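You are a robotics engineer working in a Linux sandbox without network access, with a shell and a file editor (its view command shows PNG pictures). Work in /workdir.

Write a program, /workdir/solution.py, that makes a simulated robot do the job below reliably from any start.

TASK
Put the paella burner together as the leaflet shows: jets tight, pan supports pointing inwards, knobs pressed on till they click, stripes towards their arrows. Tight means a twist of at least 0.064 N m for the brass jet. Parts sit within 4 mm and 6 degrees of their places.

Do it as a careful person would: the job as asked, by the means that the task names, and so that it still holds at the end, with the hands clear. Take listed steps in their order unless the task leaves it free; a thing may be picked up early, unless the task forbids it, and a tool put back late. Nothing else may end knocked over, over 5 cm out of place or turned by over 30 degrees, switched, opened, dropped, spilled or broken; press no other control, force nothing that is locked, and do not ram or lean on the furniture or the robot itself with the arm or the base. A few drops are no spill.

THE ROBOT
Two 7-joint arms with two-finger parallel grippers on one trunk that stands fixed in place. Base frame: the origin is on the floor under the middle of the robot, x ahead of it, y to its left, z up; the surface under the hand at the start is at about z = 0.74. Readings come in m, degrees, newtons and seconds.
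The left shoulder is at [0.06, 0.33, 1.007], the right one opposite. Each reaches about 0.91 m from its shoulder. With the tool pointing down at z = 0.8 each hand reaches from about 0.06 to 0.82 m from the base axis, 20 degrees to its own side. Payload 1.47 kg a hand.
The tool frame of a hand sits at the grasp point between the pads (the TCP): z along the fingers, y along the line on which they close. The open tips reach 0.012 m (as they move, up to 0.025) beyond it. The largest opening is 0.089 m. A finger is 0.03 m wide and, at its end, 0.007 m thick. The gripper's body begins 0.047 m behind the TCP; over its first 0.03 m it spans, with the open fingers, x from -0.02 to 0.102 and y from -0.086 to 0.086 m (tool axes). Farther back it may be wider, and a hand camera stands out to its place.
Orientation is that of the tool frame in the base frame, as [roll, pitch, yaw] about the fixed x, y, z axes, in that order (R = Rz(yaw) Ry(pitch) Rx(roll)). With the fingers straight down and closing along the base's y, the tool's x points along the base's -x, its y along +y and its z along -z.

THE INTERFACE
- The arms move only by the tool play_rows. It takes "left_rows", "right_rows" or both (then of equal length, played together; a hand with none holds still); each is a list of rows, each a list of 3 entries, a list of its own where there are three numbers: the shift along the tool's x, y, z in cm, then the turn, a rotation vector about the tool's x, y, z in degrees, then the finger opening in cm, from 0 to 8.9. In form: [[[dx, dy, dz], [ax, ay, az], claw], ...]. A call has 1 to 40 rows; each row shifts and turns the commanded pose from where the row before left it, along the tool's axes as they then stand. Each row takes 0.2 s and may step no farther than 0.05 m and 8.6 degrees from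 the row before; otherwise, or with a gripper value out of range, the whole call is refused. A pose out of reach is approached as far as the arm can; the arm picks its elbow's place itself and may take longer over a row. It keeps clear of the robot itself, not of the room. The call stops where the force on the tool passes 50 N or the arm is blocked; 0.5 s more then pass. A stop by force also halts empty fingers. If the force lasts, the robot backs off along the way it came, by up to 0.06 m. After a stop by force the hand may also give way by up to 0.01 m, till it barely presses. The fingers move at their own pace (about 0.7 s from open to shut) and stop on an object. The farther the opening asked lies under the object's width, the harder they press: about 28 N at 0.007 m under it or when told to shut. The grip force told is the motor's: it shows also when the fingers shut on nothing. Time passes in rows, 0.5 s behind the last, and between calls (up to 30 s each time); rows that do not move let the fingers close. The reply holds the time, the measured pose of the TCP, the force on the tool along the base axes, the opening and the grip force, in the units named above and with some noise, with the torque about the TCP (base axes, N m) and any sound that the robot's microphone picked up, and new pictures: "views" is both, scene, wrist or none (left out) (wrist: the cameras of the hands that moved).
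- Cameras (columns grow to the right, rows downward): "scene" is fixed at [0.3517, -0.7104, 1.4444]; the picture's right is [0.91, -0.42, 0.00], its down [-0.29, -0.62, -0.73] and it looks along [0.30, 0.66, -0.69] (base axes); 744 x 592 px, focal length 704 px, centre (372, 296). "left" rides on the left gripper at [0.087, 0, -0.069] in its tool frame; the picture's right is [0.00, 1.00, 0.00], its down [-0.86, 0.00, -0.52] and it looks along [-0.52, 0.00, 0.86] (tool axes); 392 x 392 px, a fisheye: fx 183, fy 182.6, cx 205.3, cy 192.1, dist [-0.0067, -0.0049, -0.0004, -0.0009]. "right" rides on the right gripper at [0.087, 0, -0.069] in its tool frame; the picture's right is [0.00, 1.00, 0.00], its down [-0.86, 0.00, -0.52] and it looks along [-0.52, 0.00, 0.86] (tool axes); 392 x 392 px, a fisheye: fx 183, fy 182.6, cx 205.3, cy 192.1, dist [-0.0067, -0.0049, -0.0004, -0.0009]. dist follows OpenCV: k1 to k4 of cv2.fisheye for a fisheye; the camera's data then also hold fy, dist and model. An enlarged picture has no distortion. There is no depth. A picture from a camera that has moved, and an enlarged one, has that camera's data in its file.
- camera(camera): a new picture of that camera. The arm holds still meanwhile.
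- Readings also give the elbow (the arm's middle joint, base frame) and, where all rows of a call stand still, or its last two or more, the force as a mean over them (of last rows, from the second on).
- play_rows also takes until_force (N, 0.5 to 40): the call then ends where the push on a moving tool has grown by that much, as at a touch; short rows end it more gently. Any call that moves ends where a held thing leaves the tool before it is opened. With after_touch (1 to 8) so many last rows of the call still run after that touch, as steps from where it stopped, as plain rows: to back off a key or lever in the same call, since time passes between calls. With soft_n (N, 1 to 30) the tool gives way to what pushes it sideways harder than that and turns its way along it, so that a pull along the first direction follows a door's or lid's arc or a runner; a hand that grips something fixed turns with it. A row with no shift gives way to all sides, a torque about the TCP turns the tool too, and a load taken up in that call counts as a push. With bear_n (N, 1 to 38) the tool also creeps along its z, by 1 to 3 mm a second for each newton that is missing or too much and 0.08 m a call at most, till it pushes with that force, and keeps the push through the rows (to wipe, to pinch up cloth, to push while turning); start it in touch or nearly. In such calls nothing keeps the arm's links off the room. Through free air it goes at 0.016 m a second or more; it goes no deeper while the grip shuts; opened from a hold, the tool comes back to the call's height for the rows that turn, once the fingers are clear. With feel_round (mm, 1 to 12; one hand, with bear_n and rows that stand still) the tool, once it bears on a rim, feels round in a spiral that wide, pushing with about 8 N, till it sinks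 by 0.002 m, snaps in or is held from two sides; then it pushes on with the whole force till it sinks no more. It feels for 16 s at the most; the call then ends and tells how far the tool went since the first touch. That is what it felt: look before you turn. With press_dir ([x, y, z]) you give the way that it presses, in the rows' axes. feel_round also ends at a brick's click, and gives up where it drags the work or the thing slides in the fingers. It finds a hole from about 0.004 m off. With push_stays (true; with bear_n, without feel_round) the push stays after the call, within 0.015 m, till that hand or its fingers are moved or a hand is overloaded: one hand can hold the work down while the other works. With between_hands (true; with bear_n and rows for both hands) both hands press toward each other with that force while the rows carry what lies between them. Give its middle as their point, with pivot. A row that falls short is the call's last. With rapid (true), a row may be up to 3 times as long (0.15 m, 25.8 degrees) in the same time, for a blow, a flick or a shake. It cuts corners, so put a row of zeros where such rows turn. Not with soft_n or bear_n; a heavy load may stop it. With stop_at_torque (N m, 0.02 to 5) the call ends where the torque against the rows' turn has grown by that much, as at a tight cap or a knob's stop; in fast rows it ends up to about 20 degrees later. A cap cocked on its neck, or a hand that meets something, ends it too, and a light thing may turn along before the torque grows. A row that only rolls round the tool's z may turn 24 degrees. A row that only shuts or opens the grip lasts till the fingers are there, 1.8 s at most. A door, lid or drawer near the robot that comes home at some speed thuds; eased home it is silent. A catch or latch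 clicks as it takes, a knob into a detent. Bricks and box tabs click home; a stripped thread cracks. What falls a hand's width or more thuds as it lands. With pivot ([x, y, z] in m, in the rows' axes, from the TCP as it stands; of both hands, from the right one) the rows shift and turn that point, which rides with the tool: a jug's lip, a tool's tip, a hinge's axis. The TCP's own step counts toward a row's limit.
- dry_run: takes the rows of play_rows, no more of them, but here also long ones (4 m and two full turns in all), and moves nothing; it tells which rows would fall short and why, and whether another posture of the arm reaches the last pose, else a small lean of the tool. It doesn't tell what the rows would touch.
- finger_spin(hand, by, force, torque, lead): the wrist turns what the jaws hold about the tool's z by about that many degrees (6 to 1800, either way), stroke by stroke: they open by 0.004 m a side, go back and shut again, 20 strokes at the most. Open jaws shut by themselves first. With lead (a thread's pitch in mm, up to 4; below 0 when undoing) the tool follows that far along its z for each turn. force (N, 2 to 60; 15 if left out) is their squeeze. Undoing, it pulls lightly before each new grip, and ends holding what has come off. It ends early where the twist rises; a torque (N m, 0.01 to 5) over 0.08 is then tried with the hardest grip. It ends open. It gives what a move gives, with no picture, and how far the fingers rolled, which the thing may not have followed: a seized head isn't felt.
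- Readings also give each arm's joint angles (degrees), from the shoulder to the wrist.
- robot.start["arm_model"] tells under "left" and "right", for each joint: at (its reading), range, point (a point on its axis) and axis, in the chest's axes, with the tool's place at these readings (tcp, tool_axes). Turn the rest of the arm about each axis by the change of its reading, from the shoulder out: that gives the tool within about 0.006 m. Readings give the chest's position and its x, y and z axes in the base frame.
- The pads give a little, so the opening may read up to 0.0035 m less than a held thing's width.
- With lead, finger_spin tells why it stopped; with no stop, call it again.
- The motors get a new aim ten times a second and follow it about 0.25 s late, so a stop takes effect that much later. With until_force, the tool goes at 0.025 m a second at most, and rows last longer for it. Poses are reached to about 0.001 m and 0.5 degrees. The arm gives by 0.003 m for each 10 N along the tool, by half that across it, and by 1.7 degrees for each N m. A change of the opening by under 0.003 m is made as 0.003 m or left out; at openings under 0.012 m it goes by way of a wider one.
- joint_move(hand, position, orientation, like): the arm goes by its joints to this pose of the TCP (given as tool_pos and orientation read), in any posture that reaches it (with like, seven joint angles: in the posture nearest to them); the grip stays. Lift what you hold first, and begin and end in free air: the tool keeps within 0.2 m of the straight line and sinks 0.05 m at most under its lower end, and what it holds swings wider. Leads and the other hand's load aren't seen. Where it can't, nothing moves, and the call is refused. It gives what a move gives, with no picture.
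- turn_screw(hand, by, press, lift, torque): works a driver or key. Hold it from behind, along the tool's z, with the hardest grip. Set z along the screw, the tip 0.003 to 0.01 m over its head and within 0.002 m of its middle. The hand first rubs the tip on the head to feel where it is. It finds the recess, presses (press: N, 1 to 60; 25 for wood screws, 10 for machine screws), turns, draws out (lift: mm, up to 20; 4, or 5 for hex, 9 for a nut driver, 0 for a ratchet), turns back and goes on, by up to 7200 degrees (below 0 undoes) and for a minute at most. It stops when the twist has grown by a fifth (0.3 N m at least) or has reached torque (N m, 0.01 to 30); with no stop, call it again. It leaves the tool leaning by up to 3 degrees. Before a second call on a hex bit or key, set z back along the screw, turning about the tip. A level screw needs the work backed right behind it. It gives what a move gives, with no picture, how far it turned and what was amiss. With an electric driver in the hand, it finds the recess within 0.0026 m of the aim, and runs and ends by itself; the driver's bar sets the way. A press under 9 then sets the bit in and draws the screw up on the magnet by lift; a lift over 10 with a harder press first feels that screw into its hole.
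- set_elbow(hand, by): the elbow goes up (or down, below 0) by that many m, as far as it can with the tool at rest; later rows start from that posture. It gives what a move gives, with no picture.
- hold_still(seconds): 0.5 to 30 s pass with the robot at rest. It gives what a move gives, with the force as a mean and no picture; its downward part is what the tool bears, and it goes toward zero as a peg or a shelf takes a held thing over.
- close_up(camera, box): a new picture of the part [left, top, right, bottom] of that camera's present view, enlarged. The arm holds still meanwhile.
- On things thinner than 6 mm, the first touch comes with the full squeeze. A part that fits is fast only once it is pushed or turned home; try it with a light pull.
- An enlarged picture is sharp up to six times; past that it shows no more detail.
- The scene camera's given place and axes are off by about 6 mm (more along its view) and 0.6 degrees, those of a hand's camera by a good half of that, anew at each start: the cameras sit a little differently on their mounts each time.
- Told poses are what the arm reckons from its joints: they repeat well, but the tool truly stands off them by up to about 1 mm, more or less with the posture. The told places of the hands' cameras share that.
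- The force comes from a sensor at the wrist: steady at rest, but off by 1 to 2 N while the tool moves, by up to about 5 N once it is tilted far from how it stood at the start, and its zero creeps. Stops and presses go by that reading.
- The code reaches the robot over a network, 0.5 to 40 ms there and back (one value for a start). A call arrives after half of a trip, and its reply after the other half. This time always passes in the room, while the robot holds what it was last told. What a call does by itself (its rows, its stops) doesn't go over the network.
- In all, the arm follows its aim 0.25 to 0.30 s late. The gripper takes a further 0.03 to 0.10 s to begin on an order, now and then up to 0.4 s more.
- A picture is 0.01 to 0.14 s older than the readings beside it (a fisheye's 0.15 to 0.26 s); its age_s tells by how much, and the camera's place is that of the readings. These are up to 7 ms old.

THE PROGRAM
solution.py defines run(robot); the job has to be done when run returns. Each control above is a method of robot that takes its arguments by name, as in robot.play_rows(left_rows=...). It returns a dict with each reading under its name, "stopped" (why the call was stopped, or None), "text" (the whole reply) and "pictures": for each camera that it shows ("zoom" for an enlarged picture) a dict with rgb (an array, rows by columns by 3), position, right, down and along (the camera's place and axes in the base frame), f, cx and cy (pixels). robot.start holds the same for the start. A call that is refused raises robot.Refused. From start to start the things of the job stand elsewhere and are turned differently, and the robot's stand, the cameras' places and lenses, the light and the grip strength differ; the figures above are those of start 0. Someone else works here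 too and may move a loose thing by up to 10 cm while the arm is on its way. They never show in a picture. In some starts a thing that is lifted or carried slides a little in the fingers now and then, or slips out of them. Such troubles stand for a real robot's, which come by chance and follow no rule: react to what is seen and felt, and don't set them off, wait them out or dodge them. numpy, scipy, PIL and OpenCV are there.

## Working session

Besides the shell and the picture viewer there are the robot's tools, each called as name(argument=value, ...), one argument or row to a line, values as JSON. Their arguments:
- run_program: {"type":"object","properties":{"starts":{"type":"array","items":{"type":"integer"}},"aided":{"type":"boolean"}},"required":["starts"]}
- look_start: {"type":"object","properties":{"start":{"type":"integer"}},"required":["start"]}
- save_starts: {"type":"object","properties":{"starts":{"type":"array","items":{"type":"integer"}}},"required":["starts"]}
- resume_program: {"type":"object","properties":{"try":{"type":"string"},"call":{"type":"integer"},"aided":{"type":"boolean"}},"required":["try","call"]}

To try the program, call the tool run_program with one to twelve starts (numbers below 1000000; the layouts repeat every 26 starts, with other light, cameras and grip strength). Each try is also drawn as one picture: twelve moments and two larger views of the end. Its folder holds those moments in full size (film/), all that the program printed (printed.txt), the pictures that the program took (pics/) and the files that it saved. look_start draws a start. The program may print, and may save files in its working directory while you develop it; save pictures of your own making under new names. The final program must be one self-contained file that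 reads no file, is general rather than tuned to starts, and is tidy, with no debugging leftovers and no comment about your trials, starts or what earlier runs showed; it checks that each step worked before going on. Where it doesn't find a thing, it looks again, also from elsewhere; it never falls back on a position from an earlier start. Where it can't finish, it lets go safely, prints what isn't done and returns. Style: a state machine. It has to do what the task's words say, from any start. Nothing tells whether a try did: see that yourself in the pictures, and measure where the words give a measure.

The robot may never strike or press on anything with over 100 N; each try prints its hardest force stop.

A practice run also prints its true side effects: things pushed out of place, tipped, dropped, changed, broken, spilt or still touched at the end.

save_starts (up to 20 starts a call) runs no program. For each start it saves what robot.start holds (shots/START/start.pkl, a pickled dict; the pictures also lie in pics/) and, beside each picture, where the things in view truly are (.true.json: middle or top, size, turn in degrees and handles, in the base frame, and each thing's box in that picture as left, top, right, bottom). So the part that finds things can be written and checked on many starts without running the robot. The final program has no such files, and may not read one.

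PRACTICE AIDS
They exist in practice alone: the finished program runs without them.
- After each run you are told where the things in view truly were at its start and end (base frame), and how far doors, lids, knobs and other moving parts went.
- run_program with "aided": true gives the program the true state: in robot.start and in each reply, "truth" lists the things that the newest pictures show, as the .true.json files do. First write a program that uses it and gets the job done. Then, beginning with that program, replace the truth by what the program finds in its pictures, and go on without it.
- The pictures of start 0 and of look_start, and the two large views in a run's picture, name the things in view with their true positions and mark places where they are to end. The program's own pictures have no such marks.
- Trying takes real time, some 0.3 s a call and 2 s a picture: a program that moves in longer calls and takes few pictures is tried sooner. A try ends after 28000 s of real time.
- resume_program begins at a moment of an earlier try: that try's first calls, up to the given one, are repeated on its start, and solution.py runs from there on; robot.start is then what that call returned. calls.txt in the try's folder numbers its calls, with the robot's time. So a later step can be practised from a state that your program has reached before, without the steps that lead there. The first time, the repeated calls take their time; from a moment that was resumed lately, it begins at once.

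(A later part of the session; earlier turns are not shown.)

```bash
cd /workdir && cat src/d_parts.py src/e_arm.py
```

```text
# ----------------------------------------------------------------------------------------------
# The burner kit. The stand's origin is on the table under the dish's middle, its x axis points
# away from the valve block. A part's origin is on its underside, its z axis is up when fitted.
# ----------------------------------------------------------------------------------------------

TABLE_LEVEL = 740.0
BOARD_THICKNESS = 10.0
DISH_FLOOR, STUD_TOP, BLOCK_TOP, SPINDLE_TOP, SOCKET_TOP, RING_BED = 20.0, 31.0, 37.0, 45.5, 44.0, 44.0
RING_RADIUS = {"small ring": 45.0, "large ring": 92.0}
STUDS = [shift(-45.0, 0, DISH_FLOOR), shift(-92.0, 0, DISH_FLOOR)]
SPINDLES = [shift(-153.0, y, BLOCK_TOP) for y in (32.0, -32.0)]
SOCKETS = [spin(EZ, angle) @ shift(117.0, 0, DISH_FLOOR) for angle in (45, -45, 135, -135)]
HOLDERS = [shift(x, y, BOARD_THICKNESS) @ spin(EZ, -90) for x in (45.0, 115.0) for y in (30.0, -90.0)]


def stand_shape():
    shape = Shape().lathe([(134.6, 8), (134.6, DISH_FLOOR)], edges=False)
    shape.lathe([(134.6, 26.5)], solid=False).lathe([(131.7, DISH_FLOOR), (131.7, 26.7)], solid=False)
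    for a in range(0, 360, 15):
        shape.prism([toward(b)[:2] * r for b in (a, a + 15) for r in (133, 134.6)], 8, 26.5, edges=False)
    shape.box((-180.8, -125.1), (-59.8, 59.8), (0, BLOCK_TOP), edges=False)
    shape.mark([(-180.8, -59.8, 37), (-125.1, -59.8, 37), (-125.1, 59.8, 37), (-180.8, 59.8, 37)])
    shape.box((-159, -147), (-90, -59), (16, 30), edges=False)
    for stud in STUDS:
        shape.lathe([(2.9, 0), (2.9, 9.2), (2.1, STUD_TOP - DISH_FLOOR)], stud)
    for spindle in SPINDLES:
        shape.lathe([(2.7, 0), (2.7, SPINDLE_TOP - BLOCK_TOP)], spindle)
        shape.mark([(17.5, 0, 0.2), (26.4, -4.3, 0.2), (26.4, 4.3, 0.2)], spindle)
    for socket in SOCKETS:
        shape.box((-12.2, 12.2), (-9.2, 9.2), (0, 24), socket)
        shape.mark([(-8.3, -5.2, 24), (8.3, -5.2, 24), (8.3, 5.2, 24), (-8.3, 5.2, 24)], socket)
    for radius, angle in ((45, 50), (45, -50), (92, 75), (92, -75)):
        saddle = spin(EZ, angle) @ shift(x=radius)
        shape.box((-15.8, 15.8), (-4.6, 4.6), (DISH_FLOOR, 43.5), saddle)
        for s in (1, -1):
            shape.prism([(s * 11.2, 43.5), (s * 15.8, 43.5), (s * 15.8, 57), (s * 11.2, 52.3)], -4.6, 4.6,
                        saddle @ spin(EX, 90))
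    return shape


def board_shape():
    return Shape().box((-160, 160), (-135, 135), (0, BOARD_THICKNESS))


def with_holders(shape):
    for holder in HOLDERS:
        shape.box((-12.5, 12.5), (-9.5, 9.5), (0, 30), holder)
    return shape


def block_shape(radius):
    """A ring's brass block. It lies towards -x, with its hole underneath."""
    return Shape().box((-radius - 11.8, -radius + 11.8), (-19, 19), (0, 22))


def collar_shape():
    shape = Shape().lathe([(12, 0), (12, 24)])
    return shape.lathe([(8.7, 0)], solid=False).lathe([(8.7, 24)], solid=False)


def knob_shape():
    """The stripe lies towards +x."""
    shape = Shape().lathe([(15, 0), (15, 9)]).box((-14, 14), (-4.8, 4.8), (9, 24))
    return shape.mark([(1.8, -1.65, 24.1), (13.7, -1.65, 24.1), (13.7, 1.65, 24.1), (1.8, 1.65, 24.1)])


def support_shape():
    """The arm points towards -x."""
    shape = Shape().box((-7.7, 7.7), (-4.7, 4.7), (0, 76))
    return shape.prism([(-7.7, 56), (-7.7, 75.7), (-55.5, 75), (-55.5, 65.5)], -4.7, 4.7, spin(EX, 90))


SHAPES = {
    "stand": stand_shape(),
    "jet": Shape().lathe([(7.8, 0), (7.8, 20), (4.75, 22), (4.6, 33.6)]),
    "collar": collar_shape(),
    **{kind: block_shape(radius).hoop(radius, 9.0, 9.0) for kind, radius in RING_RADIUS.items()},
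    "support": support_shape(),
    "knob": knob_shape(),
    "board": board_shape(),
    "rack": with_holders(board_shape()),
}
COLLAR_TOP = Shape().lathe([(12, 0), (12, 24)], edges=False).lathe([(12, 24)]).lathe([(8.7, 24)])
HOOPS = {kind: Shape().hoop(radius, 9.0, 9.0) for kind, radius in RING_RADIUS.items()}
BLOCKS = {kind: block_shape(radius) for kind, radius in RING_RADIUS.items()}
HOLDER_BLOCKS = with_holders(Shape())


@functools.lru_cache(maxsize=None)
def part_skin(kind):
    return skin(SHAPES[kind].hulls, 5.0)


def resting(kind, *turns):
    """A part's poses when it is turned in these ways and rests on a level floor, over the origin."""
    clouds = [apply(turn, SHAPES[kind].corners) for turn in turns]
    return [shift(*-(cloud.min(0) + cloud.max(0))[:2] / 2, -cloud[:, 2].min()) @ turn for cloud, turn in zip(clouds, turns)]


# The usual rests of the small parts. A round part that lies on its side is taken to have its x axis up.
RESTS = {
    "jet": resting("jet", shift(), spin(EY, -90)),
    "collar": resting("collar", shift(), spin(EY, -90)),
    "knob": resting("knob", shift(), spin(EX, 124), spin(EX, -124), spin(EX, 180)),
    "support": resting("support", spin(EX, 90), spin(EX, -90), spin(EY, 90)),
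}
ROUND = ("jet", "collar")
UPSIDE_DOWN = shift(z=22.0) @ spin(EX, 180.0)      # a ring that lies on its block


# ----------------------------------------------------------------------------------------------
# The gripper, in the tool frame.
# ----------------------------------------------------------------------------------------------

PAD_HALF_WIDTH = 15.5


def tip_length(opening):
    """How far the finger tips reach beyond the grasp point."""
    return 12.0 + 55.0 * (np.sqrt(1 - ((opening - 18.0) / 110.0) ** 2) - 0.7644)


@functools.lru_cache(maxsize=64)
def gripper_shape(opening, camera=False):
    half, tip = opening / 2, tip_length(opening)
    shape = Shape()
    for s in (1, -1):
        shape.box((-PAD_HALF_WIDTH, PAD_HALF_WIDTH), (s * half, s * (half + 7)), (tip - 38, tip))
        shape.box((-8, 8), (s * (half + 7), s * (half + 14.5)), (tip - 40, tip - 7))
        link = [(half + 3, tip - 40), (half + 16, tip - 38), (half + 43, tip - 70), (half + 43, tip - 84), (20, -85)]
        shape.prism([(s * y, z) for y, z in link], -11, 11, pose(turn=np.c_[EY, EZ, EX]))
    shape.prism([(-22, -47), (22, -47), (38, -150), (-38, -150)], -52, 52, spin(EX, 90))
    shape.box((-55, -33), (-25, 25), (-120, -80))
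    if camera:
        shape.prism([(72, -75), (92, -63), (108, -86), (88, -98)], -13, 13, spin(EX, 90))
    return shape


# ----------------------------------------------------------------------------------------------
# The arms.
# ----------------------------------------------------------------------------------------------

WIDE_OPEN = 88.0
CLEAR_LEVEL = TABLE_LEVEL + 115.0       # what stays above this level passes over everything in the kit
UPPER_ARM, FOREARM, WRIST_OFFSET, HAND_LENGTH = 351.1, 297.7, 76.0, 247.0
FULL_STRETCH, FULL_TWIST = 640.0, 145.0
PLAIN_POSTURE = [-12.0, -27.0, 0.0, 136.0, 0.0, 71.0, -12.0]


class Setback(Exception):
    """A step did not work out."""


def above(tool, height):
    """A tool pose drawn back upwards, as straight as the pads allow."""
    return pose(height * unit(EZ - tool[2, 1] * tool[:3, 1])) @ tool


class Arm:
    """One arm with its gripper and camera. Its poses are in a frame that both arms share."""

    def __init__(self, robot, side):
        self.robot, self.side, self.sign = robot, side, 1 if side == "left" else -1
        self.shoulder = 1000 * np.array(robot.start["chest position"]) + (60.0, 330.0 * self.sign, 0.0)
        self.waiting_place = self.shoulder + (330.0, 70.0 * self.sign, 0.0)
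        self.lens = robot.start["pictures"][side]
        self.bias = np.zeros(3)         # from what this arm reckons to the shared frame
        self.opening = WIDE_OPEN        # as ordered; `width` is as measured
        self.load = []                  # what it holds, as a shape and its pose in the tool frame
        self.idle_force = np.zeros(3)   # the force read at rest in free air
        self.reply = robot.start
        axes = Rotation.from_matrix(np.c_[self.lens["right"], self.lens["down"], self.lens["along"]]).as_matrix()
        self.mount = inverse(self.tool) @ pose(1000 * np.asarray(self.lens["position"]), axes)

    # Readings

    @property
    def tool(self):
        turn = Rotation.from_euler("xyz", self.reply[self.side + "_orientation"], degrees=True).as_matrix()
        return pose(1000 * np.array(self.reply[self.side + "_tool_pos"]) + self.bias, turn)

    @property
    def width(self):
        return 1000 * self.reply[self.side + "_width"]

    @property
    def force(self):
        return np.array(self.reply[self.side + "_ft_force"])

    def is_at(self, goal, distance, angle):
        error = inverse(goal) @ self.tool
        return np.linalg.norm(error[:3, 3]) < distance and np.linalg.norm(rotation_vector(error[:3, :3])) < angle

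    def dropped(self):
        return bool(self.load) and self.width < 4.0

    # Reach

    def bearing(self, position):
        return heading(position - self.shoulder)

    def strain(self, tools):
        """For many tool poses, with the elbow up: the stretch to the wrist, and its twist and sideways bend."""
        along, camera = tools[:, :3, 2], tools[:, :3, 0]
        hub = tools[:, :3, 3] - HAND_LENGTH * along - self.shoulder
        level = unit(np.cross(EZ, hub))
        out = unit(np.cross(along, level))
        for _ in range(4):
            wrist = hub - WRIST_OFFSET * out
            stretch = np.linalg.norm(wrist, axis=1, keepdims=True)
            cosine = (UPPER_ARM ** 2 + stretch ** 2 - FOREARM ** 2) / (2 * UPPER_ARM * stretch)
            dip = np.arccos(cosine.clip(-1, 1)) + np.radians(12.7)
            forearm = unit(wrist) * np.cos(dip) - np.cross(unit(wrist), level) * np.sin(dip)
            hinge = np.cross(forearm, along)
            hinge = unit(hinge * np.sign((hinge * level).sum(1, keepdims=True)) + 0.3 * level)
            out = unit(np.cross(along, hinge))
        twist = np.degrees(np.arctan2((np.cross(camera, out) * along).sum(1), (out * camera).sum(1)))
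        return stretch[:, 0], twist, np.degrees(np.arccos((hinge * level).sum(1).clip(-1, 1)))

    def effort(self, tools):
        """For many tool poses, how awkward each is for the arm: infinite where it cannot work there."""
        efforts = np.full(len(tools), np.inf)
        lean = np.degrees(np.arccos(-tools[:, 2, 2].clip(-1, 1)))
        fair = (lean < 66.0) & (np.abs(tools[:, 2, 1]) < 0.6) & (self.sign * tools[:, 1, 3] > -220.0)
        stretch, twist, bend = self.strain(tools[fair])
        stretch = np.maximum(stretch, self.strain(shift(z=60.0) @ tools[fair])[0])
        effort = 0.4 * ((lean[fair] / 60) ** 2 + (twist / FULL_TWIST) ** 4 + (bend / 60) ** 2
                        + ((stretch - 500) / (FULL_STRETCH - 500)) ** 6)
        within = (np.abs(stretch - 480) < FULL_STRETCH - 480) & (np.abs(twist) < FULL_TWIST) & (bend < 70.0)
        efforts[fair] = np.where(within, effort, np.inf)
        return efforts

    def within_reach(self, tool):
        """A pose drawn in towards the shoulder as far as it is out of reach."""
        for _ in range(3):
            excess = self.strain(tool[None])[0][0] - FULL_STRETCH
            tool = pose(-max(excess, 0.0) * toward(self.bearing(tool[:3, 3]))) @ tool
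        return tool

    # Moves

    def play(self, poses, **options):
        """Run through poses, one a row, until the robot stops the call."""
        steps = [inverse(a) @ b for a, b in zip([self.tool, *poses], poses)]
        rows = [[(step[:3, 3] / 10).tolist(), rotation_vector(step[:3, :3]).tolist(), self.opening / 10]
                for step in steps]
        for first in range(0, len(rows), 40):
            self.reply = self.robot.play_rows(**{self.side + "_rows": rows[first:first + 40]}, **options)
            if self.reply["stopped"]:
                break
        if self.dropped():
            raise Setback(f"the part slipped out of the {self.side} hand")
        return self.reply["stopped"]

    def leg(self, start, goal, pace=45.0, unwind=False):
        """Poses along a straight line, eased in and out. `unwind` turns the way that spares the last joint."""
        (lean, head), (goal_lean, goal_head) = split_turn(start[:3, :3]), split_turn(goal[:3, :3])
        turn = wrap(goal_head - head)
        if unwind:
            bearing, goal_bearing = self.bearing(start[:3, 3]), self.bearing(goal[:3, 3])
            twist = self.sign * self.reply[self.side + "_joint angles"][6]
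            wanted = wrap(goal_head - goal_bearing) - twist + goal_bearing - bearing
            turn += 360 * round((wanted - turn) / 360)
        way = goal[:3, 3] - start[:3, 3]
        rows = max(np.linalg.norm(way) / pace, (np.linalg.norm(goal_lean - lean) + abs(turn)) / 8.4)
        shares = np.cumsum([0.4] + [1.0] * int(np.ceil(rows - 0.8)) + [0.4])
        return [pose(start[:3, 3] + k * way, join_turn(lean + k * (goal_lean - lean), head + k * turn))
                for k in shares / shares[-1]]

    def move(self, poses):
        """Run through poses in free air. True if the arm could follow them."""
        if self.play(poses + poses[-1:] * 2):
            raise Setback(f"the {self.side} arm was stopped on its way")
        return self.is_at(poses[-1], 15.0, 6.0)

    def raised(self, tool):
        """A pose lifted as far as it takes for the hand and its load to pass over everything."""
        bodies = [(gripper_shape(round(self.width), True), np.eye(4)), *self.load]
        lowest = min(apply(tool @ frame, shape.corners)[:, 2].min() for shape, frame in bodies)
        return self.within_reach(shift(z=max(0.0, CLEAR_LEVEL - lowest)) @ tool)

    def rise(self):
        if self.raised(self.tool)[2, 3] > self.tool[2, 3] + 8.0:
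            self.move(self.leg(self.tool, self.raised(self.tool), 25.0))

    def travel(self, goal, opening=None):
        """Go through the free air above the kit to a pose or, if that is lower, to right over it."""
        def arrives():
            return self.move([self.raised(tool) for tool in self.leg(self.tool, self.raised(goal), 40.0, unwind=True)])

        self.rise()
        self.opening = opening or self.opening
        if not arrives():
            self.move(self.leg(self.tool, self.within_reach(shift(z=60.0) @ self.tool)))
            self.straighten()
            if not arrives():
                raise Setback(f"the {self.side} arm does not get where it is sent")

    def feel_to(self, goal, force=3.0, pace=5.0):
        """Go straight to a pose, slowly. True if a touch stopped the tool on the way."""
        return bool(self.play(self.leg(self.tool, goal, pace) + [goal], until_force=force))

    def lower(self, goal, entry, beyond=0.0, force=3.0):
        """Feel the way down to a pose, and slowly from the `entry` height on to so far `beyond` it."""
        for height, pace in ((65.0, 5.0), (entry + 7.0, 5.0), (-beyond, 1.5)):
            if self.tool[2, 3] > goal[2, 3] + height + 2.0:
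                if self.feel_to(above(goal, height), force, pace):
                    break
                if height < 65.0 and np.linalg.norm((self.tool - above(goal, height))[:2, 3]) > 0.5:
                    self.play([above(goal, height)] * 2)

    def bear(self, force, **options):
        """Press straight down till the tool goes no deeper. True if a sound was heard."""
        heard = False
        for _ in range(5):
            level = self.tool[2, 3]
            self.play([self.tool] * 8, bear_n=force, press_dir=(-self.tool[2, :3]).tolist(), **options)
            heard |= bool(self.reply.get("heard"))
            if options or self.tool[2, 3] > level - 2.5:
                break
        return heard

    def ease(self):
        """Give way to what pushes on the tool, till it barely presses."""
        for _ in range(6):
            if np.linalg.norm(self.force - self.idle_force) > 3.0:
                self.play([pose(0.42 * (self.force - self.idle_force)) @ self.tool] * 3)

    def grip(self, opening):
        self.opening = float(opening)
        self.play([self.tool])

    def take(self, part, grasp, goal):
        """Close the fingers on a part, if the tool has got to the `goal` pose."""
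        if not self.is_at(goal, 3.5, 4.0):
            raise Setback(f"the hand met something on its way to the {part.kind}")
        self.grip(0.0)
        if not -3.5 < self.width - grasp.width < grasp.play - 3.0:
            raise Setback(f"the fingers did not close on the {part.kind}")
        self.load = [(part.shape, inverse(grasp.frame))]

    def screw(self, lead, torque):
        """Turn what stands between the fingers for a while. True if the twist reached the torque."""
        self.reply = self.robot.finger_spin(hand=self.side, by=1800, lead=lead, torque=torque)
        return "twist" in (self.reply["stopped"] or "")

    def let_go(self, opening):
        self.ease()
        self.load = []
        self.grip(opening)

    def straighten(self):
        """Go by the joints to the waiting place, into a plain posture with the elbow up."""
        self.reply = self.robot.joint_move(hand=self.side, position=((self.waiting_place - self.bias) / 1000).tolist(),
                                           orientation=[180.0, 0.0, 0.0], like=PLAIN_POSTURE)

    def park(self):
        """Wait high at the arm's own side."""
        if np.linalg.norm(self.tool[:3, 3] - self.waiting_place) > 15.0:
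            self.travel(pointing_down(self.waiting_place, 0.0))
        if abs(self.reply[self.side + "_joint angles"][2]) > 25.0:
            with contextlib.suppress(self.robot.Refused):
                self.straighten()

    # Pictures

    def settle(self):
        self.reply = self.robot.hold_still(seconds=0.5)
        self.idle_force = self.force

    def look(self, point, radius, past_load=True):
        """An enlarged picture of a ball round a point."""
        camera = self.tool @ self.mount
        x, y, z = (apply(inverse(camera), point) + radius * np.array([EX, -EX, EY, -EY])).T
        off_axis = np.arctan2(np.hypot(x, y), z) / np.maximum(np.hypot(x, y), 1e-6)
        pixels = np.c_[x, y] * off_axis[:, None] * self.lens["f"] + (self.lens["cx"], self.lens["cy"])
        size = self.lens["rgb"].shape[0]
        box = np.r_[pixels.min(0).clip(0, size - 20), pixels.max(0).clip(20, size)]
        picture = self.robot.close_up(camera=self.side, box=box.round().tolist())["pictures"]["zoom"]
        blockers = [(gripper_shape(round(self.width)), np.eye(4)), *self.load * past_load]
        return View(picture["rgb"], camera, picture["f"], (picture["cx"] - 0.5, picture["cy"] - 0.5),
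                    [(shape, self.tool @ frame) for shape, frame in blockers])

    def overview(self, x, y):
        """A picture from high above a place, or as near to it as the arm gets, looking straight down."""
        tool = pointing_down((0, 0, 0), 0.0, 12.0)
        self.travel(pose((x, y, TABLE_LEVEL + 350.0) - apply(tool, self.mount[:3, 3])) @ tool, WIDE_OPEN)
        self.settle()
        x, y = apply(self.tool, self.mount[:3, 3])[:2]
        return stitch([self.look((x + dx, y + dy, TABLE_LEVEL), 125.0) for dx in (-105, 105) for dy in (-105, 105)])

    def viewpoint(self, point, side_angle, distance):
        """A pose in reach that looks at a point, with the camera turned so far from the arm's line; or None."""
        bearing = self.bearing(point)
        for lean in (0.0, 12.0, 24.0, 36.0):
            turn = join_turn(toward(bearing - 90.0) * lean, bearing + side_angle)
            tool = pose(point - turn @ (self.mount[:3, 3] + distance * unit((-0.4, 0.0, 0.9))), turn)
            if np.isfinite(self.effort(tool[None])[0]):
                return tool
        return None

    def look_from(self, tool, point, radius):
        self.travel(tool)
        self.settle()
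        return self.look(point, radius)

    def study(self, shape, frame, others):
        """Two close pictures of a thing, from sides on which it shows well; none if it is out of reach."""
        points = apply(frame, shape.inside[::7])
        middle, radius = (points.min(0) + points.max(0)) / 2, np.ptp(points, axis=0).max() / 2 + 26.0
        sights = []
        for side_angle in range(-120, 121, 20):
            tool = self.viewpoint(middle, side_angle, 165.0 + radius)
            if tool is not None:
                hidden = hidden_by(others, points, apply(tool, self.mount[:3, 3])).mean()
                sights.append((side_angle, tool, hidden + 0.1 * self.effort(tool[None])[0]))
        pair = min(itertools.combinations(sights, 2), default=[],
                   key=lambda pair: pair[0][2] + pair[1][2] - min(pair[1][0] - pair[0][0], 100) / 200)
        pair = sorted(pair, key=lambda sight: -(sight[1][:3, 0] @ self.tool[:3, 0]))
        return [self.look_from(tool, middle, radius) for _, tool, _ in pair]
```

```bash
cd /workdir && cat src/f_finding.py src/g_bench.py
```

```text
# ----------------------------------------------------------------------------------------------
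# Finding the things of the kit in pictures.
# ----------------------------------------------------------------------------------------------

LEVEL_FREEDOM = np.diag([4.0, 4.0, 0.1, 0.05, 0.05, 8.0])
FULL_FREEDOM = np.diag([4.0, 4.0, 5.0, 10.0, 10.0, 8.0])
SLOT_FREEDOM = np.diag([2.0, 2.0, 0.5, 2.0, 2.0, 2.0])
STAND_FREEDOM = np.diag([2.0, 2.0, 0.1, 0.01, 0.01, 0.1])
WIDE_REACHES = (6.0, 4.0, 2.5, 1.5, 1.0, 0.7)


@functools.lru_cache(maxsize=6)
def coloured(kind, view):
    """Which pixels of a view have the colour of a kind of part (1 or 0)."""
    rgb = cv2.GaussianBlur(view.rgb, (0, 0), 1.0)
    tone = np.log(rgb + 5.0)
    red, yellow = tone[..., 0] - tone[..., 1], tone[..., 1] - tone[..., 2]
    shrink = (view.eye[2] - TABLE_LEVEL) / view.focal / 3.0
    ground = cv2.medianBlur(cv2.resize(rgb, None, fx=shrink, fy=shrink, interpolation=cv2.INTER_AREA).astype(np.uint8), 21)
    rise = tone - np.log(cv2.resize(ground, rgb.shape[1::-1]) + 5.0)
    if kind == "stand":
        mask = (red < -0.1) & (yellow < -0.12)
    elif kind == "knob":
        mask = red > 0.2 + 1.3 * np.abs(yellow)
    elif kind == "jet":
        mask = (yellow > 0.4) & (yellow > 1.3 * red) & (rise[..., 1] - rise[..., 2] > 0.17)
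    elif kind == "collar":
        mask = ((np.abs(red + yellow) < 0.32) & (np.abs(rise[..., 0] - rise[..., 2]) > 0.16)
                & (rgb.mean(2) > 0.6 * np.median(ground)) & (rise[..., 2] > 0.15))
    else:
        mask = (np.abs(red) < 0.17) & (np.abs(yellow - 0.05) < 0.2) & (rgb.mean(2) < 150) & (np.abs(rise).max(2) > 0.3)
    return mask.astype(np.float32)


def silhouette(view, bodies):
    """The pixels that some bodies cover."""
    mask = np.zeros(view.rgb.shape[:2], np.uint8)
    for shape, frame in bodies:
        for corners in shape.hulls:
            pixels = view.project(apply(frame, corners)).clip(-9999, 9999).round().astype(np.int32)
            cv2.fillConvexPoly(mask, cv2.convexHull(pixels), 1)
    return mask > 0


def colour_share(views, kind, frame, others):
    """How much more of its kind's colour a part has, as far as it is in sight, than the fringe round it."""
    shape, inner, outer = SHAPES[kind], [], []
    points = apply(frame, shape.inside)
    for view in views:
        seen = view.shows(points, others)
        inner += list(sample(coloured(kind, view), view.project(points))[seen])
        if seen.any() and kind in RESTS:
            apart = cv2.distanceTransform((~silhouette(view, [(shape, frame)])).astype(np.uint8), cv2.DIST_L2, 3)
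            outer += list(coloured(kind, view)[np.abs(apart / view.scale(points[0]) - 4.5) < 2.0])
    return max(0.0, float(np.mean(inner) - np.mean(outer or [0]))) if inner else 0.0


def face(kind, frame):
    """The shape to match. The wall of an upright collar mirrors the floor, so only its top shows well."""
    return COLLAR_TOP if kind == "collar" and frame[2, 2] > 0.9 else SHAPES[kind]


def likeness(views, kind, frame, others=()):
    """From 0 to 1: how well edges and colour bear out that a part is there. None where it is out of sight."""
    share, count = agreement(views, face(kind, frame), frame, others, tolerance=0.9)
    if count < 20:
        return None
    colour = colour_share(views, kind, frame, others) / (0.25 if kind == "collar" else 0.45)
    return share * np.clip(colour, 0.7 * (kind == "support" and frame[2, 2] > 0.9), 1.0)


def merit(views, kind, frame, others):
    """A measure to choose between poses of a part that is there."""
    return agreement(views, face(kind, frame), frame, others, 0.9)[0] + colour_share(views, kind, frame, others) * (kind != "collar")


def settle_on(views, kind, frame, others=(), reaches=WIDE_REACHES[1:]):
    """Refine the pose of a part that rests somewhere: level, unless the pictures show that it leans."""
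    shape = face(kind, frame)
    level = refine(views, shape, frame, LEVEL_FREEDOM, others, reaches)
    free = refine(views, shape, level, FULL_FREEDOM, others, reaches)
    better = agreement(views, shape, free, others)[0] > agreement(views, shape, level, others)[0] + 0.08
    return free if better else level


def stripe_ahead(views, frame):
    """Whether the white stripe of a knob lies on the half of its ridge that this pose says."""
    half = np.array([(x, 0.0, 24.0) for x in (5.0, 8.0, 11.0)])
    ahead, behind = (sum(sample(view.rgb, view.project(apply(frame, half * (side, 1, 1))))[:, 1].sum() for view in views)
                     for side in (1, -1))
    return ahead > behind


def find_stand(view):
    radius = round(133 * view.focal / (view.eye[2] - TABLE_LEVEL - DISH_FLOOR))
    disc = cv2.circle(np.zeros((2 * radius + 1,) * 2, np.float32), (radius, radius), radius, 1, -1)
    _, share, _, pixel = cv2.minMaxLoc(cv2.filter2D(coloured("stand", view), -1, disc / disc.sum(), borderType=cv2.BORDER_CONSTANT))
    if share < 0.35:
        return None
    frame, shape = shift(*view.on_level(pixel, TABLE_LEVEL + DISH_FLOOR)[:2], TABLE_LEVEL), SHAPES["stand"]
    frame = search(view, shape, [frame @ spin(EZ, angle) for angle in range(0, 360, 5)], 36.0)[0][1]
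    found = []
    for quarter in range(0, 360, 90):
        trial = search(view, shape, [frame @ spin(EZ, quarter + angle) for angle in range(-4, 5)], 6.0)[0][1]
        trial = refine([view], shape, trial, LEVEL_FREEDOM, reaches=WIDE_REACHES[1:])
        found.append((agreement([view], shape, trial, tolerance=1.5)[0], trial))
    score, frame = max(found, key=lambda result: result[0])
    return frame if score > 0.45 else None


def find_board(views):
    """The board that these views show, as (kind, pose), or None. A rack is the board with holders."""
    turns = [shift(z=TABLE_LEVEL) @ spin(EZ, angle) for angle in np.arange(-90, 90, 2.5)]
    frame = max((sweep(view, SHAPES["board"], turns)[0] for view in views), key=lambda result: result[0])[1]
    frame = refine(views, SHAPES["board"], frame, LEVEL_FREEDOM, reaches=WIDE_REACHES)
    if agreement(views, SHAPES["board"], frame, tolerance=1.0)[0] < 0.33:
        return None
    for rack in (frame, frame @ spin(EZ, 180)):
        if agreement(views, HOLDER_BLOCKS, rack, tolerance=1.0)[0] > 0.3:
            return "rack", rack
    return "board", frame


def find_leaflet(views, known, beyond):
    """A body that takes in the leaflet, which leans back on its easel farther off than `beyond`; or None."""
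    feet = []
    for view in views:
        tone = np.log(cv2.GaussianBlur(view.rgb, (0, 0), 2.0) + 5.0)
        paper = (np.abs(tone[..., 0] - tone[..., 2]) < 0.27) & (tone[..., 2] > np.median(tone[..., 2]))
        paper &= ~ndimage.binary_dilation(silhouette(view, [*view.blockers, *known]), iterations=12)
        paper = ndimage.minimum_filter(ndimage.maximum_filter(paper, 5), 47)
        feet += [foot for foot in view.on_level(np.argwhere(paper)[::5, ::-1], TABLE_LEVEL) if foot[0] > beyond]
    if not feet:
        return None
    feet = np.vstack([np.array(feet) + (x, y, 0) for x in (-24, 100) for y in (-24, 24)])
    feet = feet[ConvexHull(feet[:, :2]).vertices]
    return Shape().hull(np.vstack([feet, feet + np.outer(5.0 + 1.7 * (feet[:, 0] - feet[:, 0].min()), EZ)]))


def find_hoop(views, kind, others):
    """Where a ring's tube lies, whichever way it is turned; or None."""
    hoop = HOOPS[kind]
    levels = [shift(z=TABLE_LEVEL + height) for height in (5.0, 20.0, RING_BED)]
    found = []
    for _, frame in sorted((r for view in views for r in sweep(view, hoop, levels)), key=lambda r: -r[0])[:4]:
        frame = refine(views, hoop, frame, FULL_FREEDOM, others, (8.0, *WIDE_REACHES))
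        found.append((agreement(views, hoop, frame, others, 1.0)[0] * colour_share(views, kind, frame, others), frame))
    score, frame = max(found, key=lambda result: result[0])
    return frame if score > 0.15 else None


def turn_ring(views, kind, frame, others):
    """Turn a ring about its axis to where its block is, and over if its flame holes do not show."""
    radius, angles = RING_RADIUS[kind], np.arange(0.0, 360.0, 0.5)
    frame = frame if frame[2, 2] > 0 else frame @ shift(z=18.0) @ spin(EX, 180.0)
    crest = apply(frame, [toward(angle) * radius + 17.5 * EZ for angle in angles])
    tones = np.full((len(views), len(angles)), np.nan)
    for tone, view in zip(tones, views):
        seen = view.shows(crest, others)
        tone[seen] = np.log(sample(view.rgb, view.project(crest))[seen, 0] + 10.0)
    tone = np.nan_to_num(np.fmax.reduce(tones), nan=np.nanmedian(tones))
    pitch = round(720 * 10 / (2 * np.pi * radius))
    dots = ndimage.maximum_filter1d(tone, pitch, mode="wrap") - ndimage.median_filter(tone, pitch, mode="wrap")
    block = ndimage.uniform_filter1d(ndimage.minimum_filter1d(tone, pitch // 2, mode="wrap"), 3 * pitch, mode="wrap")
    peaks = np.flatnonzero(block == ndimage.maximum_filter1d(block, 4 * pitch, mode="wrap"))
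    side_up = shift() if np.median(dots) > 0.12 else shift(z=18.0) @ spin(EX, 180.0)
    trials = [refine(views, SHAPES[kind], frame @ spin(EZ, angle + turn) @ side_up, FULL_FREEDOM, others, WIDE_REACHES[1:])
              for angle in angles[peaks[np.argsort(-block[peaks])[:3]]] for turn in (180, 172, 188)]
    return max(trials, key=lambda trial: agreement(views, BLOCKS[kind], trial, others, 0.9)[0]
               + agreement(views, SHAPES[kind], trial, others)[0])


def blobs(view, kind, known):
    """Patches of a kind's colour that no known thing accounts for, as (strength, pixel) pairs."""
    size = (14.0 if kind == "support" else 8.0) * view.focal / (view.eye[2] - TABLE_LEVEL)
    mask = coloured(kind, view) * ~ndimage.binary_dilation(silhouette(view, [*view.blockers, *known]), iterations=3)
    strength = cv2.GaussianBlur(mask, (0, 0), size) - cv2.GaussianBlur(mask, (0, 0), 3 * size)
    if kind == "collar":
        radius = np.hypot(*np.ogrid[-36:37, -36:37]) * (view.eye[2] - TABLE_LEVEL - 32.0) / view.focal
        bore, top, round_it = (cv2.filter2D(mask, -1, zone / zone.sum()) for zone in
                               (radius < 7.0, np.abs(radius - 10.4) < 1.3, np.abs(radius - 16.0) < 2.0))
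        strength = np.maximum(strength, top - np.maximum(bore, round_it))
    peaks = (strength == ndimage.maximum_filter(strength, round(2.5 * size))) & (strength > 0.1)
    return list(zip(strength[peaks], np.argwhere(peaks)[:, ::-1]))


def match_small(views, kind, view, pixel, floor, others):
    """The poses, one for each way of resting on a floor, that best explain a patch in one of the views."""
    under, poses = view.on_level(pixel, floor + 14.0) - 14.0 * EZ, []
    for rest in RESTS[kind]:
        shape = face(kind, rest)
        turns = [0] if kind in ROUND and rest[2, 2] > 0.5 else range(0, 360, 12)
        frames = [pose(under) @ spin(EZ, turn) @ rest for turn in turns]
        trials = search(view, shape, frames, 25.0 if kind == "support" else 14.0, others)[:4]
        frames = [refine(views, shape, frame, LEVEL_FREEDOM, others, WIDE_REACHES[2:]) for _, frame in trials]
        poses += sorted(frames, key=lambda frame: merit(views, kind, frame, others))[-1:]
    return poses


def match_tumbled(views, kind, view, pixel, floor, others):
    """Like `match_small`, at any tilt: random poses, bred for how well they lie on the part's colour."""
    shape, chance = SHAPES[kind], np.random.default_rng(0)
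    centre = middle_of(shape, np.eye(4))
    points = chance.permutation(part_skin(kind))[:80] - centre
    place, fields = view.on_level(pixel, floor + 20.0), []
    for each in views:
        taken = silhouette(each, [*each.blockers, *(body for body in others if body[0] is not SHAPES["stand"])])
        apart = cv2.distanceTransform((taken | (coloured(kind, each) == 0)).astype(np.uint8), cv2.DIST_L2, 3)
        fields.append(np.maximum(np.exp(-apart / each.scale(place) / 4.0), 0.6 * taken).astype(np.float32))

    def fitness(turns, middles):
        cloud = np.einsum("nij,pj->npi", turns.as_matrix(), points) + middles[:, None]
        sunk = (floor - 12.0 - cloud[..., 2].min(1)).clip(0)
        return sum(sample(field, each.project(cloud)).mean(1) for field, each in zip(fields, views)) - 0.05 * sunk

    turns = Rotation.from_quat(chance.normal(size=(6000, 4)))
    middles = view.on_level(pixel, floor + chance.uniform(5, 50, (6000, 1))) + chance.normal(0, shape.reach / 3, (6000, 3))
    best = np.argsort(-fitness(turns, middles))[:40]
    for spread in np.geomspace(0.25, 0.03, 9):
        parents = np.repeat(best, 40)
        noise = chance.normal(0, spread, (len(parents), 6)) * (np.arange(len(parents)) % 40 > 0)[:, None]
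        turns, middles = Rotation.from_rotvec(noise[:, :3]) * turns[parents], middles[parents] + 20.0 * noise[:, 3:]
        scores = fitness(turns, middles)
        best = scores.reshape(-1, 40).argmax(1) + np.arange(0, len(parents), 40)
    frames = [pose(middles[n], turns[n].as_matrix()) @ pose(-centre) for n in best[np.argsort(-scores[best])[:10]]]
    return [refine(views, shape, frame, FULL_FREEDOM, others, WIDE_REACHES[1:]) for frame in frames]


def find_held(views, kind, frame, tool):
    """The pose of a part in the fingers, where it may have slid down or turned a little."""
    shape, (x, y, z) = SHAPES[kind], tool[:3, :3].T
    lever, sway = middle_of(shape, frame) - tool[:3, 3], 3.0 if kind in RING_RADIUS else 0.3
    freedom = [[*slide, 0, 0, 0] for slide in (1.5 * x, 0.3 * y, 3.0 * z)]
    freedom += [[*np.cross(np.radians(turn), lever), *turn] for turn in (sway * x, 3.0 * y, sway * z)]
    reaches = (*WIDE_REACHES[1 if kind in RING_RADIUS else 2:], 0.5)
    found = [refine(views, shape, shift(z=-slid) @ frame, freedom, (), reaches) for slid in (0, 4, 8, 12)]
    return max(found, key=lambda f: agreement(views, shape, f)[0] - 0.02 * np.linalg.norm((f - frame)[:3, 3]))


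# ----------------------------------------------------------------------------------------------
# What is known of the bench: where the stand, the boards and the parts are.
# ----------------------------------------------------------------------------------------------

# The leaflet's steps in their order: a kind of part and its seats on the stand.
STEPS = {
    "jet": STUDS,
    "collar": STUDS,
    "small ring": [shift(z=RING_BED)],
    "large ring": [shift(z=RING_BED)],
    "support": SOCKETS,
    "knob": [spindle @ shift(z=1.2) for spindle in SPINDLES],
}
PLAUSIBLE, LIKELY, SURE = 0.3, 0.4, 0.58


def lying(kind, frame):
    return kind in ROUND and frame[2, 2] < 0.9


def tidy(kind, frame):
    """Of the poses that are alike for a round part, the one with x up if it lies and z up if it stands."""
    if kind == "collar" and frame[2, 2] < -0.5:
        frame = frame @ shift(z=24.0) @ spin(EX, 180.0)
    return frame @ spin(EZ, heading(frame[2, :2])) if lying(kind, frame) else frame


class Part:
    def __init__(self, kind):
        self.kind, self.shape = kind, SHAPES[kind]
        self.frame = None       # None while it is not known where the part is
        self.seat = None        # the number of its seat, once it is fitted
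        self.sure = False       # whether it was seen there beyond doubt
        self.studied_by = []    # the arms that have had a close look at it there
        self.failed = []        # the grasps that did not take it from there

    def put(self, frame, sure=True):
        if frame is None or self.frame is None or np.linalg.norm(middle_of(self.shape, frame) - self.middle) > 10.0:
            self.studied_by, self.failed = [], []
        self.frame, self.seat, self.sure = frame, None, sure

    @property
    def middle(self):
        return middle_of(self.shape, self.frame)


class Bench:
    def __init__(self):
        self.stand, self.boards, self.leaflet = None, {}, None
        self.mistaken = []      # places where a closer look showed no part
        self.parts = [Part(kind) for kind, seats in STEPS.items() for _ in seats]

    def fixtures(self):
        bodies = [(SHAPES[kind], frame) for kind, frame in [("stand", self.stand), *self.boards.items()]]
        return bodies + [(self.leaflet, np.eye(4))] * (self.leaflet is not None)

    def bodies(self, *without):
        return self.fixtures() + [(p.shape, p.frame) for p in self.parts if p.frame is not None and p not in without]

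    def standing(self, *without):
        """The bodies that may hide a part; the flat ones under it cannot."""
        return [(HOLDER_BLOCKS if shape is SHAPES["rack"] else shape, frame) for shape, frame in self.bodies(*without)
                if shape is not SHAPES["board"]]

    def seat(self, kind, number):
        return self.stand @ STEPS[kind][number]

    def vacant(self, kind):
        taken = [part.seat for part in self.parts if part.kind == kind]
        return [number for number in range(len(STEPS[kind])) if number not in taken]

    def next_seat(self):
        """The first seat that is still to be filled, as (kind, number); or None."""
        return next(((kind, number) for kind in STEPS for number in self.vacant(kind)), None)

    def fit(self, part):
        """Note that a part has gone into the next seat."""
        kind, number = self.next_seat()
        part.frame, part.seat = self.seat(kind, number), number

    def fitted(self):
        return [(part.shape, part.frame) for part in self.parts if part.seat is not None]

    def holders(self):
        return [self.boards["rack"] @ holder for holder in HOLDERS] if "rack" in self.boards else []

    def slots(self):
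        """The places that hold a pan support upright."""
        return self.holders() + [self.stand @ socket for socket in SOCKETS]

    def loose(self):
        return [part for part in self.parts if part.frame is not None and part.seat is None]

    def missing(self):
        return [part for part in self.parts if part.frame is None]

    def floor(self, place):
        """The level of what a part at this place would rest on."""
        x, y, _ = apply(inverse(self.stand), place)
        if abs(x + 153) < 28 and abs(y) < 60:
            return TABLE_LEVEL + BLOCK_TOP
        if np.hypot(x, y) < 134:
            return TABLE_LEVEL + DISH_FLOOR
        on_board = any((np.abs(apply(inverse(board), place)[:2]) < (160, 135)).all() for board in self.boards.values())
        return TABLE_LEVEL + BOARD_THICKNESS * on_board

    def floors(self, place):
        return {self.floor(place + 10.0 * toward(angle)) for angle in range(0, 360, 90)}

    def rests(self, shape, frame):
        """1 where a pose touches what is under it, less where it floats or sinks in."""
        gap = min(point[2] - self.floor(point) for point in apply(frame, shape.corners[::3]))
        return 1.0 if abs(gap) < 4.0 else 0.85

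    def near(self, place):
        """Whether a place is no farther from the stand and the boards than a part may have been moved."""
        beside = [(np.abs(apply(inverse(board), place)[:2]) < (370, 345)).all() for board in self.boards.values()]
        return any(beside) or np.linalg.norm(place - self.stand[:3, 3]) < 350

    def move_stand(self, stand):
        self.stand = stand
        for part in self.parts:
            if part.seat is not None:
                part.frame = self.seat(part.kind, part.seat)

    # Reading pictures

    def read_boards(self, *sides):
        """Find the boards, from some overviews for each. A known one gives way only to a better match."""
        for views in sides:
            kind, frame = find_board(views) or (None, None)
            for known, was in self.boards.items() if kind else ():
                if np.linalg.norm((was - frame)[:2, 3]) < 150.0:
                    scores = [agreement(views, SHAPES[known], each, tolerance=1.0)[0] for each in (was, frame)]
                    kind = kind if scores[1] > scores[0] + 0.15 else None
            if kind:
                self.boards[kind] = frame

    def read_leaflet(self, views):
        self.leaflet = self.leaflet or find_leaflet(views, self.fixtures(), self.stand[0, 3] + 100.0)

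    def read_parts(self, views):
        """Forget the loose parts that are seen not to be where they were, and look for all that are missing."""
        for part in self.parts:
            if part.frame is not None and part.seat is None:
                others = self.standing(part)
                frame = settle_on(views, part.kind, part.frame, others, WIDE_REACHES[2:])
                score = likeness(views, part.kind, frame, others)
                if score is not None and score < LIKELY:
                    part.put(None)
        self.read_rings(views)
        self.read_slots(views)
        for kind in reversed(RESTS):
            self.read_small(views, kind)

    def read_small(self, views, kind):
        wanted, others = [part for part in self.missing() if part.kind == kind], self.standing()
        patches = [(*blob, view) for view in views for blob in blobs(view, kind, others)] if wanted else []
        found = []
        for match, most in ((match_small, 14), (match_tumbled, 4)):
            tried = [*self.mistaken, *(middle_of(SHAPES[kind], frame) for score, frame in found if score > SURE)]
            most += len(found)
            for _, pixel, view in sorted(patches, key=lambda patch: -patch[0]):
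                place = view.on_level(pixel, TABLE_LEVEL + 22.0)
                enough = len(found) >= most or sum(score > SURE for score, _ in found) >= len(wanted)
                if not enough and self.near(place) and all(np.linalg.norm((t - place)[:2]) > 15.0 for t in tried):
                    found.append(self.explain(views, kind, view, pixel, others, match))
                    tried += [middle_of(SHAPES[kind], found[-1][1])] * bool(found[-1][0] > LIKELY)
        for score, frame in sorted(found, key=lambda result: -result[0]):
            taken = [*self.mistaken, *(part.middle for part in self.parts if part.frame is not None)]
            vacant = all(np.linalg.norm(middle - middle_of(SHAPES[kind], frame)) > 15.0 for middle in taken)
            if wanted and vacant and score > PLAUSIBLE:
                wanted.pop().put(frame, sure=score > SURE)

    def explain(self, views, kind, view, pixel, others, match):
        """The likeliest pose of a small part that shows at a pixel of one of the views: (likeness, pose)."""
        shape, floors = SHAPES[kind], self.floors(view.on_level(pixel, TABLE_LEVEL + 18.0))
        floors = floors if match is match_small else [min(floors)]
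        frames = [frame for floor in floors for frame in match(views, kind, view, pixel, floor, others)]
        frames += [settle_on(views, kind, frame, others) for frame in frames if len(floors) > 1]
        if not frames:
            return 0.0, pose(view.on_level(pixel, TABLE_LEVEL))
        frame = max(frames, key=lambda frame: merit(views, kind, frame, others) * self.rests(shape, frame))
        whole = max(view.shows(apply(frame, shape.corners), border=12).mean() for view in views)
        return (likeness(views, kind, frame, others) or 0.0) * whole ** 2, tidy(kind, frame)

    def read_closely(self, views, part):
        """The likeliest pose of a part in close pictures of where it is thought to be: (likeness, pose)."""
        if not views:
            return 0.0, part.frame
        kind, others = part.kind, self.standing(part)
        frames = [settle_on(views, kind, part.frame, others, WIDE_REACHES)]
        if kind in RING_RADIUS:
            hoop = refine(views, HOOPS[kind], frames[0], FULL_FREEDOM, others, WIDE_REACHES[2:])
            frames = [turn_ring(views, kind, hoop, others)]
        elif kind == "support":
            slots = [slot for slot in self.slots() if np.linalg.norm((slot - part.frame)[:3, 3]) < 45.0]
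            frames += [refine(views, part.shape, slot @ spin(EZ, turn), SLOT_FREEDOM, others)
                       for slot in slots for turn in (0, 180)]

        def best():
            return max(frames, key=lambda frame: merit(views, kind, frame, others))

        for match in (match_small, match_tumbled) if kind in RESTS else ():
            if match is match_small and kind in ROUND or (likeness(views, kind, best(), others) or 0.0) < 0.7:
                frames += [self.explain(views, kind, v, v.project(part.middle), others, match)[1] for v in views]
        if kind == "support" and best()[2, 2] < 0.9:
            turns = [shift(z=38.0) @ spin(axis, 180.0) @ shift(z=-38.0) for axis in (EX, EY, EZ)]
            frames += [refine(views, part.shape, best() @ turn @ spin(EZ, roll), FULL_FREEDOM, others, WIDE_REACHES)
                       for turn in (shift(), *turns) for roll in (0, 90, -90)]
        if kind == "knob" and not stripe_ahead(views, best()):
            frames = [settle_on(views, kind, best() @ spin(EZ, 180.0), others)]
        return likeness(views, kind, best(), others) or 0.0, tidy(kind, best())

    def confirm(self, views, part):
        """Whether close pictures show a fitted part in its seat."""
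        seat, others, shape = self.seat(part.kind, part.seat), self.standing(part), face(part.kind, part.frame)
        frame = refine(views, shape, seat, FULL_FREEDOM, others, WIDE_REACHES[1:])
        error = inverse(seat) @ frame
        angle = angle_between(error[:3, 2], EZ) if part.kind in ROUND else np.linalg.norm(rotation_vector(error[:3, :3]))
        offset = middle_of(shape, frame) - middle_of(shape, seat)
        return (agreement(views, shape, frame, others, 0.9)[0] > 0.5 and np.linalg.norm(offset) < 4.5 and angle < 6.5
                and (part.kind != "knob" or stripe_ahead(views, frame)))

    def read_rings(self, views):
        wanted = [part for part in self.missing() if part.kind in RING_RADIUS]
        hoops = {part: find_hoop(views, part.kind, self.standing()) for part in wanted}
        hoops = {part: frame for part, frame in hoops.items() if frame is not None}
        for part, frame in hoops.items():
            others = self.standing() + [(p.shape, f) for p, f in hoops.items() if p is not part and p.frame is None]
            part.put(turn_ring(views, part.kind, frame, others))

    def read_slots(self, views):
        for slot in self.slots():
            wanted = [part for part in self.missing() if part.kind == "support"]
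            taken = any(p.frame is not None and np.linalg.norm(p.frame[:3, 3] - slot[:3, 3]) < 12 for p in self.parts)
            for frame in (slot, slot @ spin(EZ, 180.0)) if wanted and not taken else ():
                others = self.standing()
                frame = refine(views, SHAPES["support"], frame, SLOT_FREEDOM, others, WIDE_REACHES[2:])
                if (likeness(views, "support", frame, others) or 0.0) > LIKELY:
                    wanted[0].put(frame)
                    break
```

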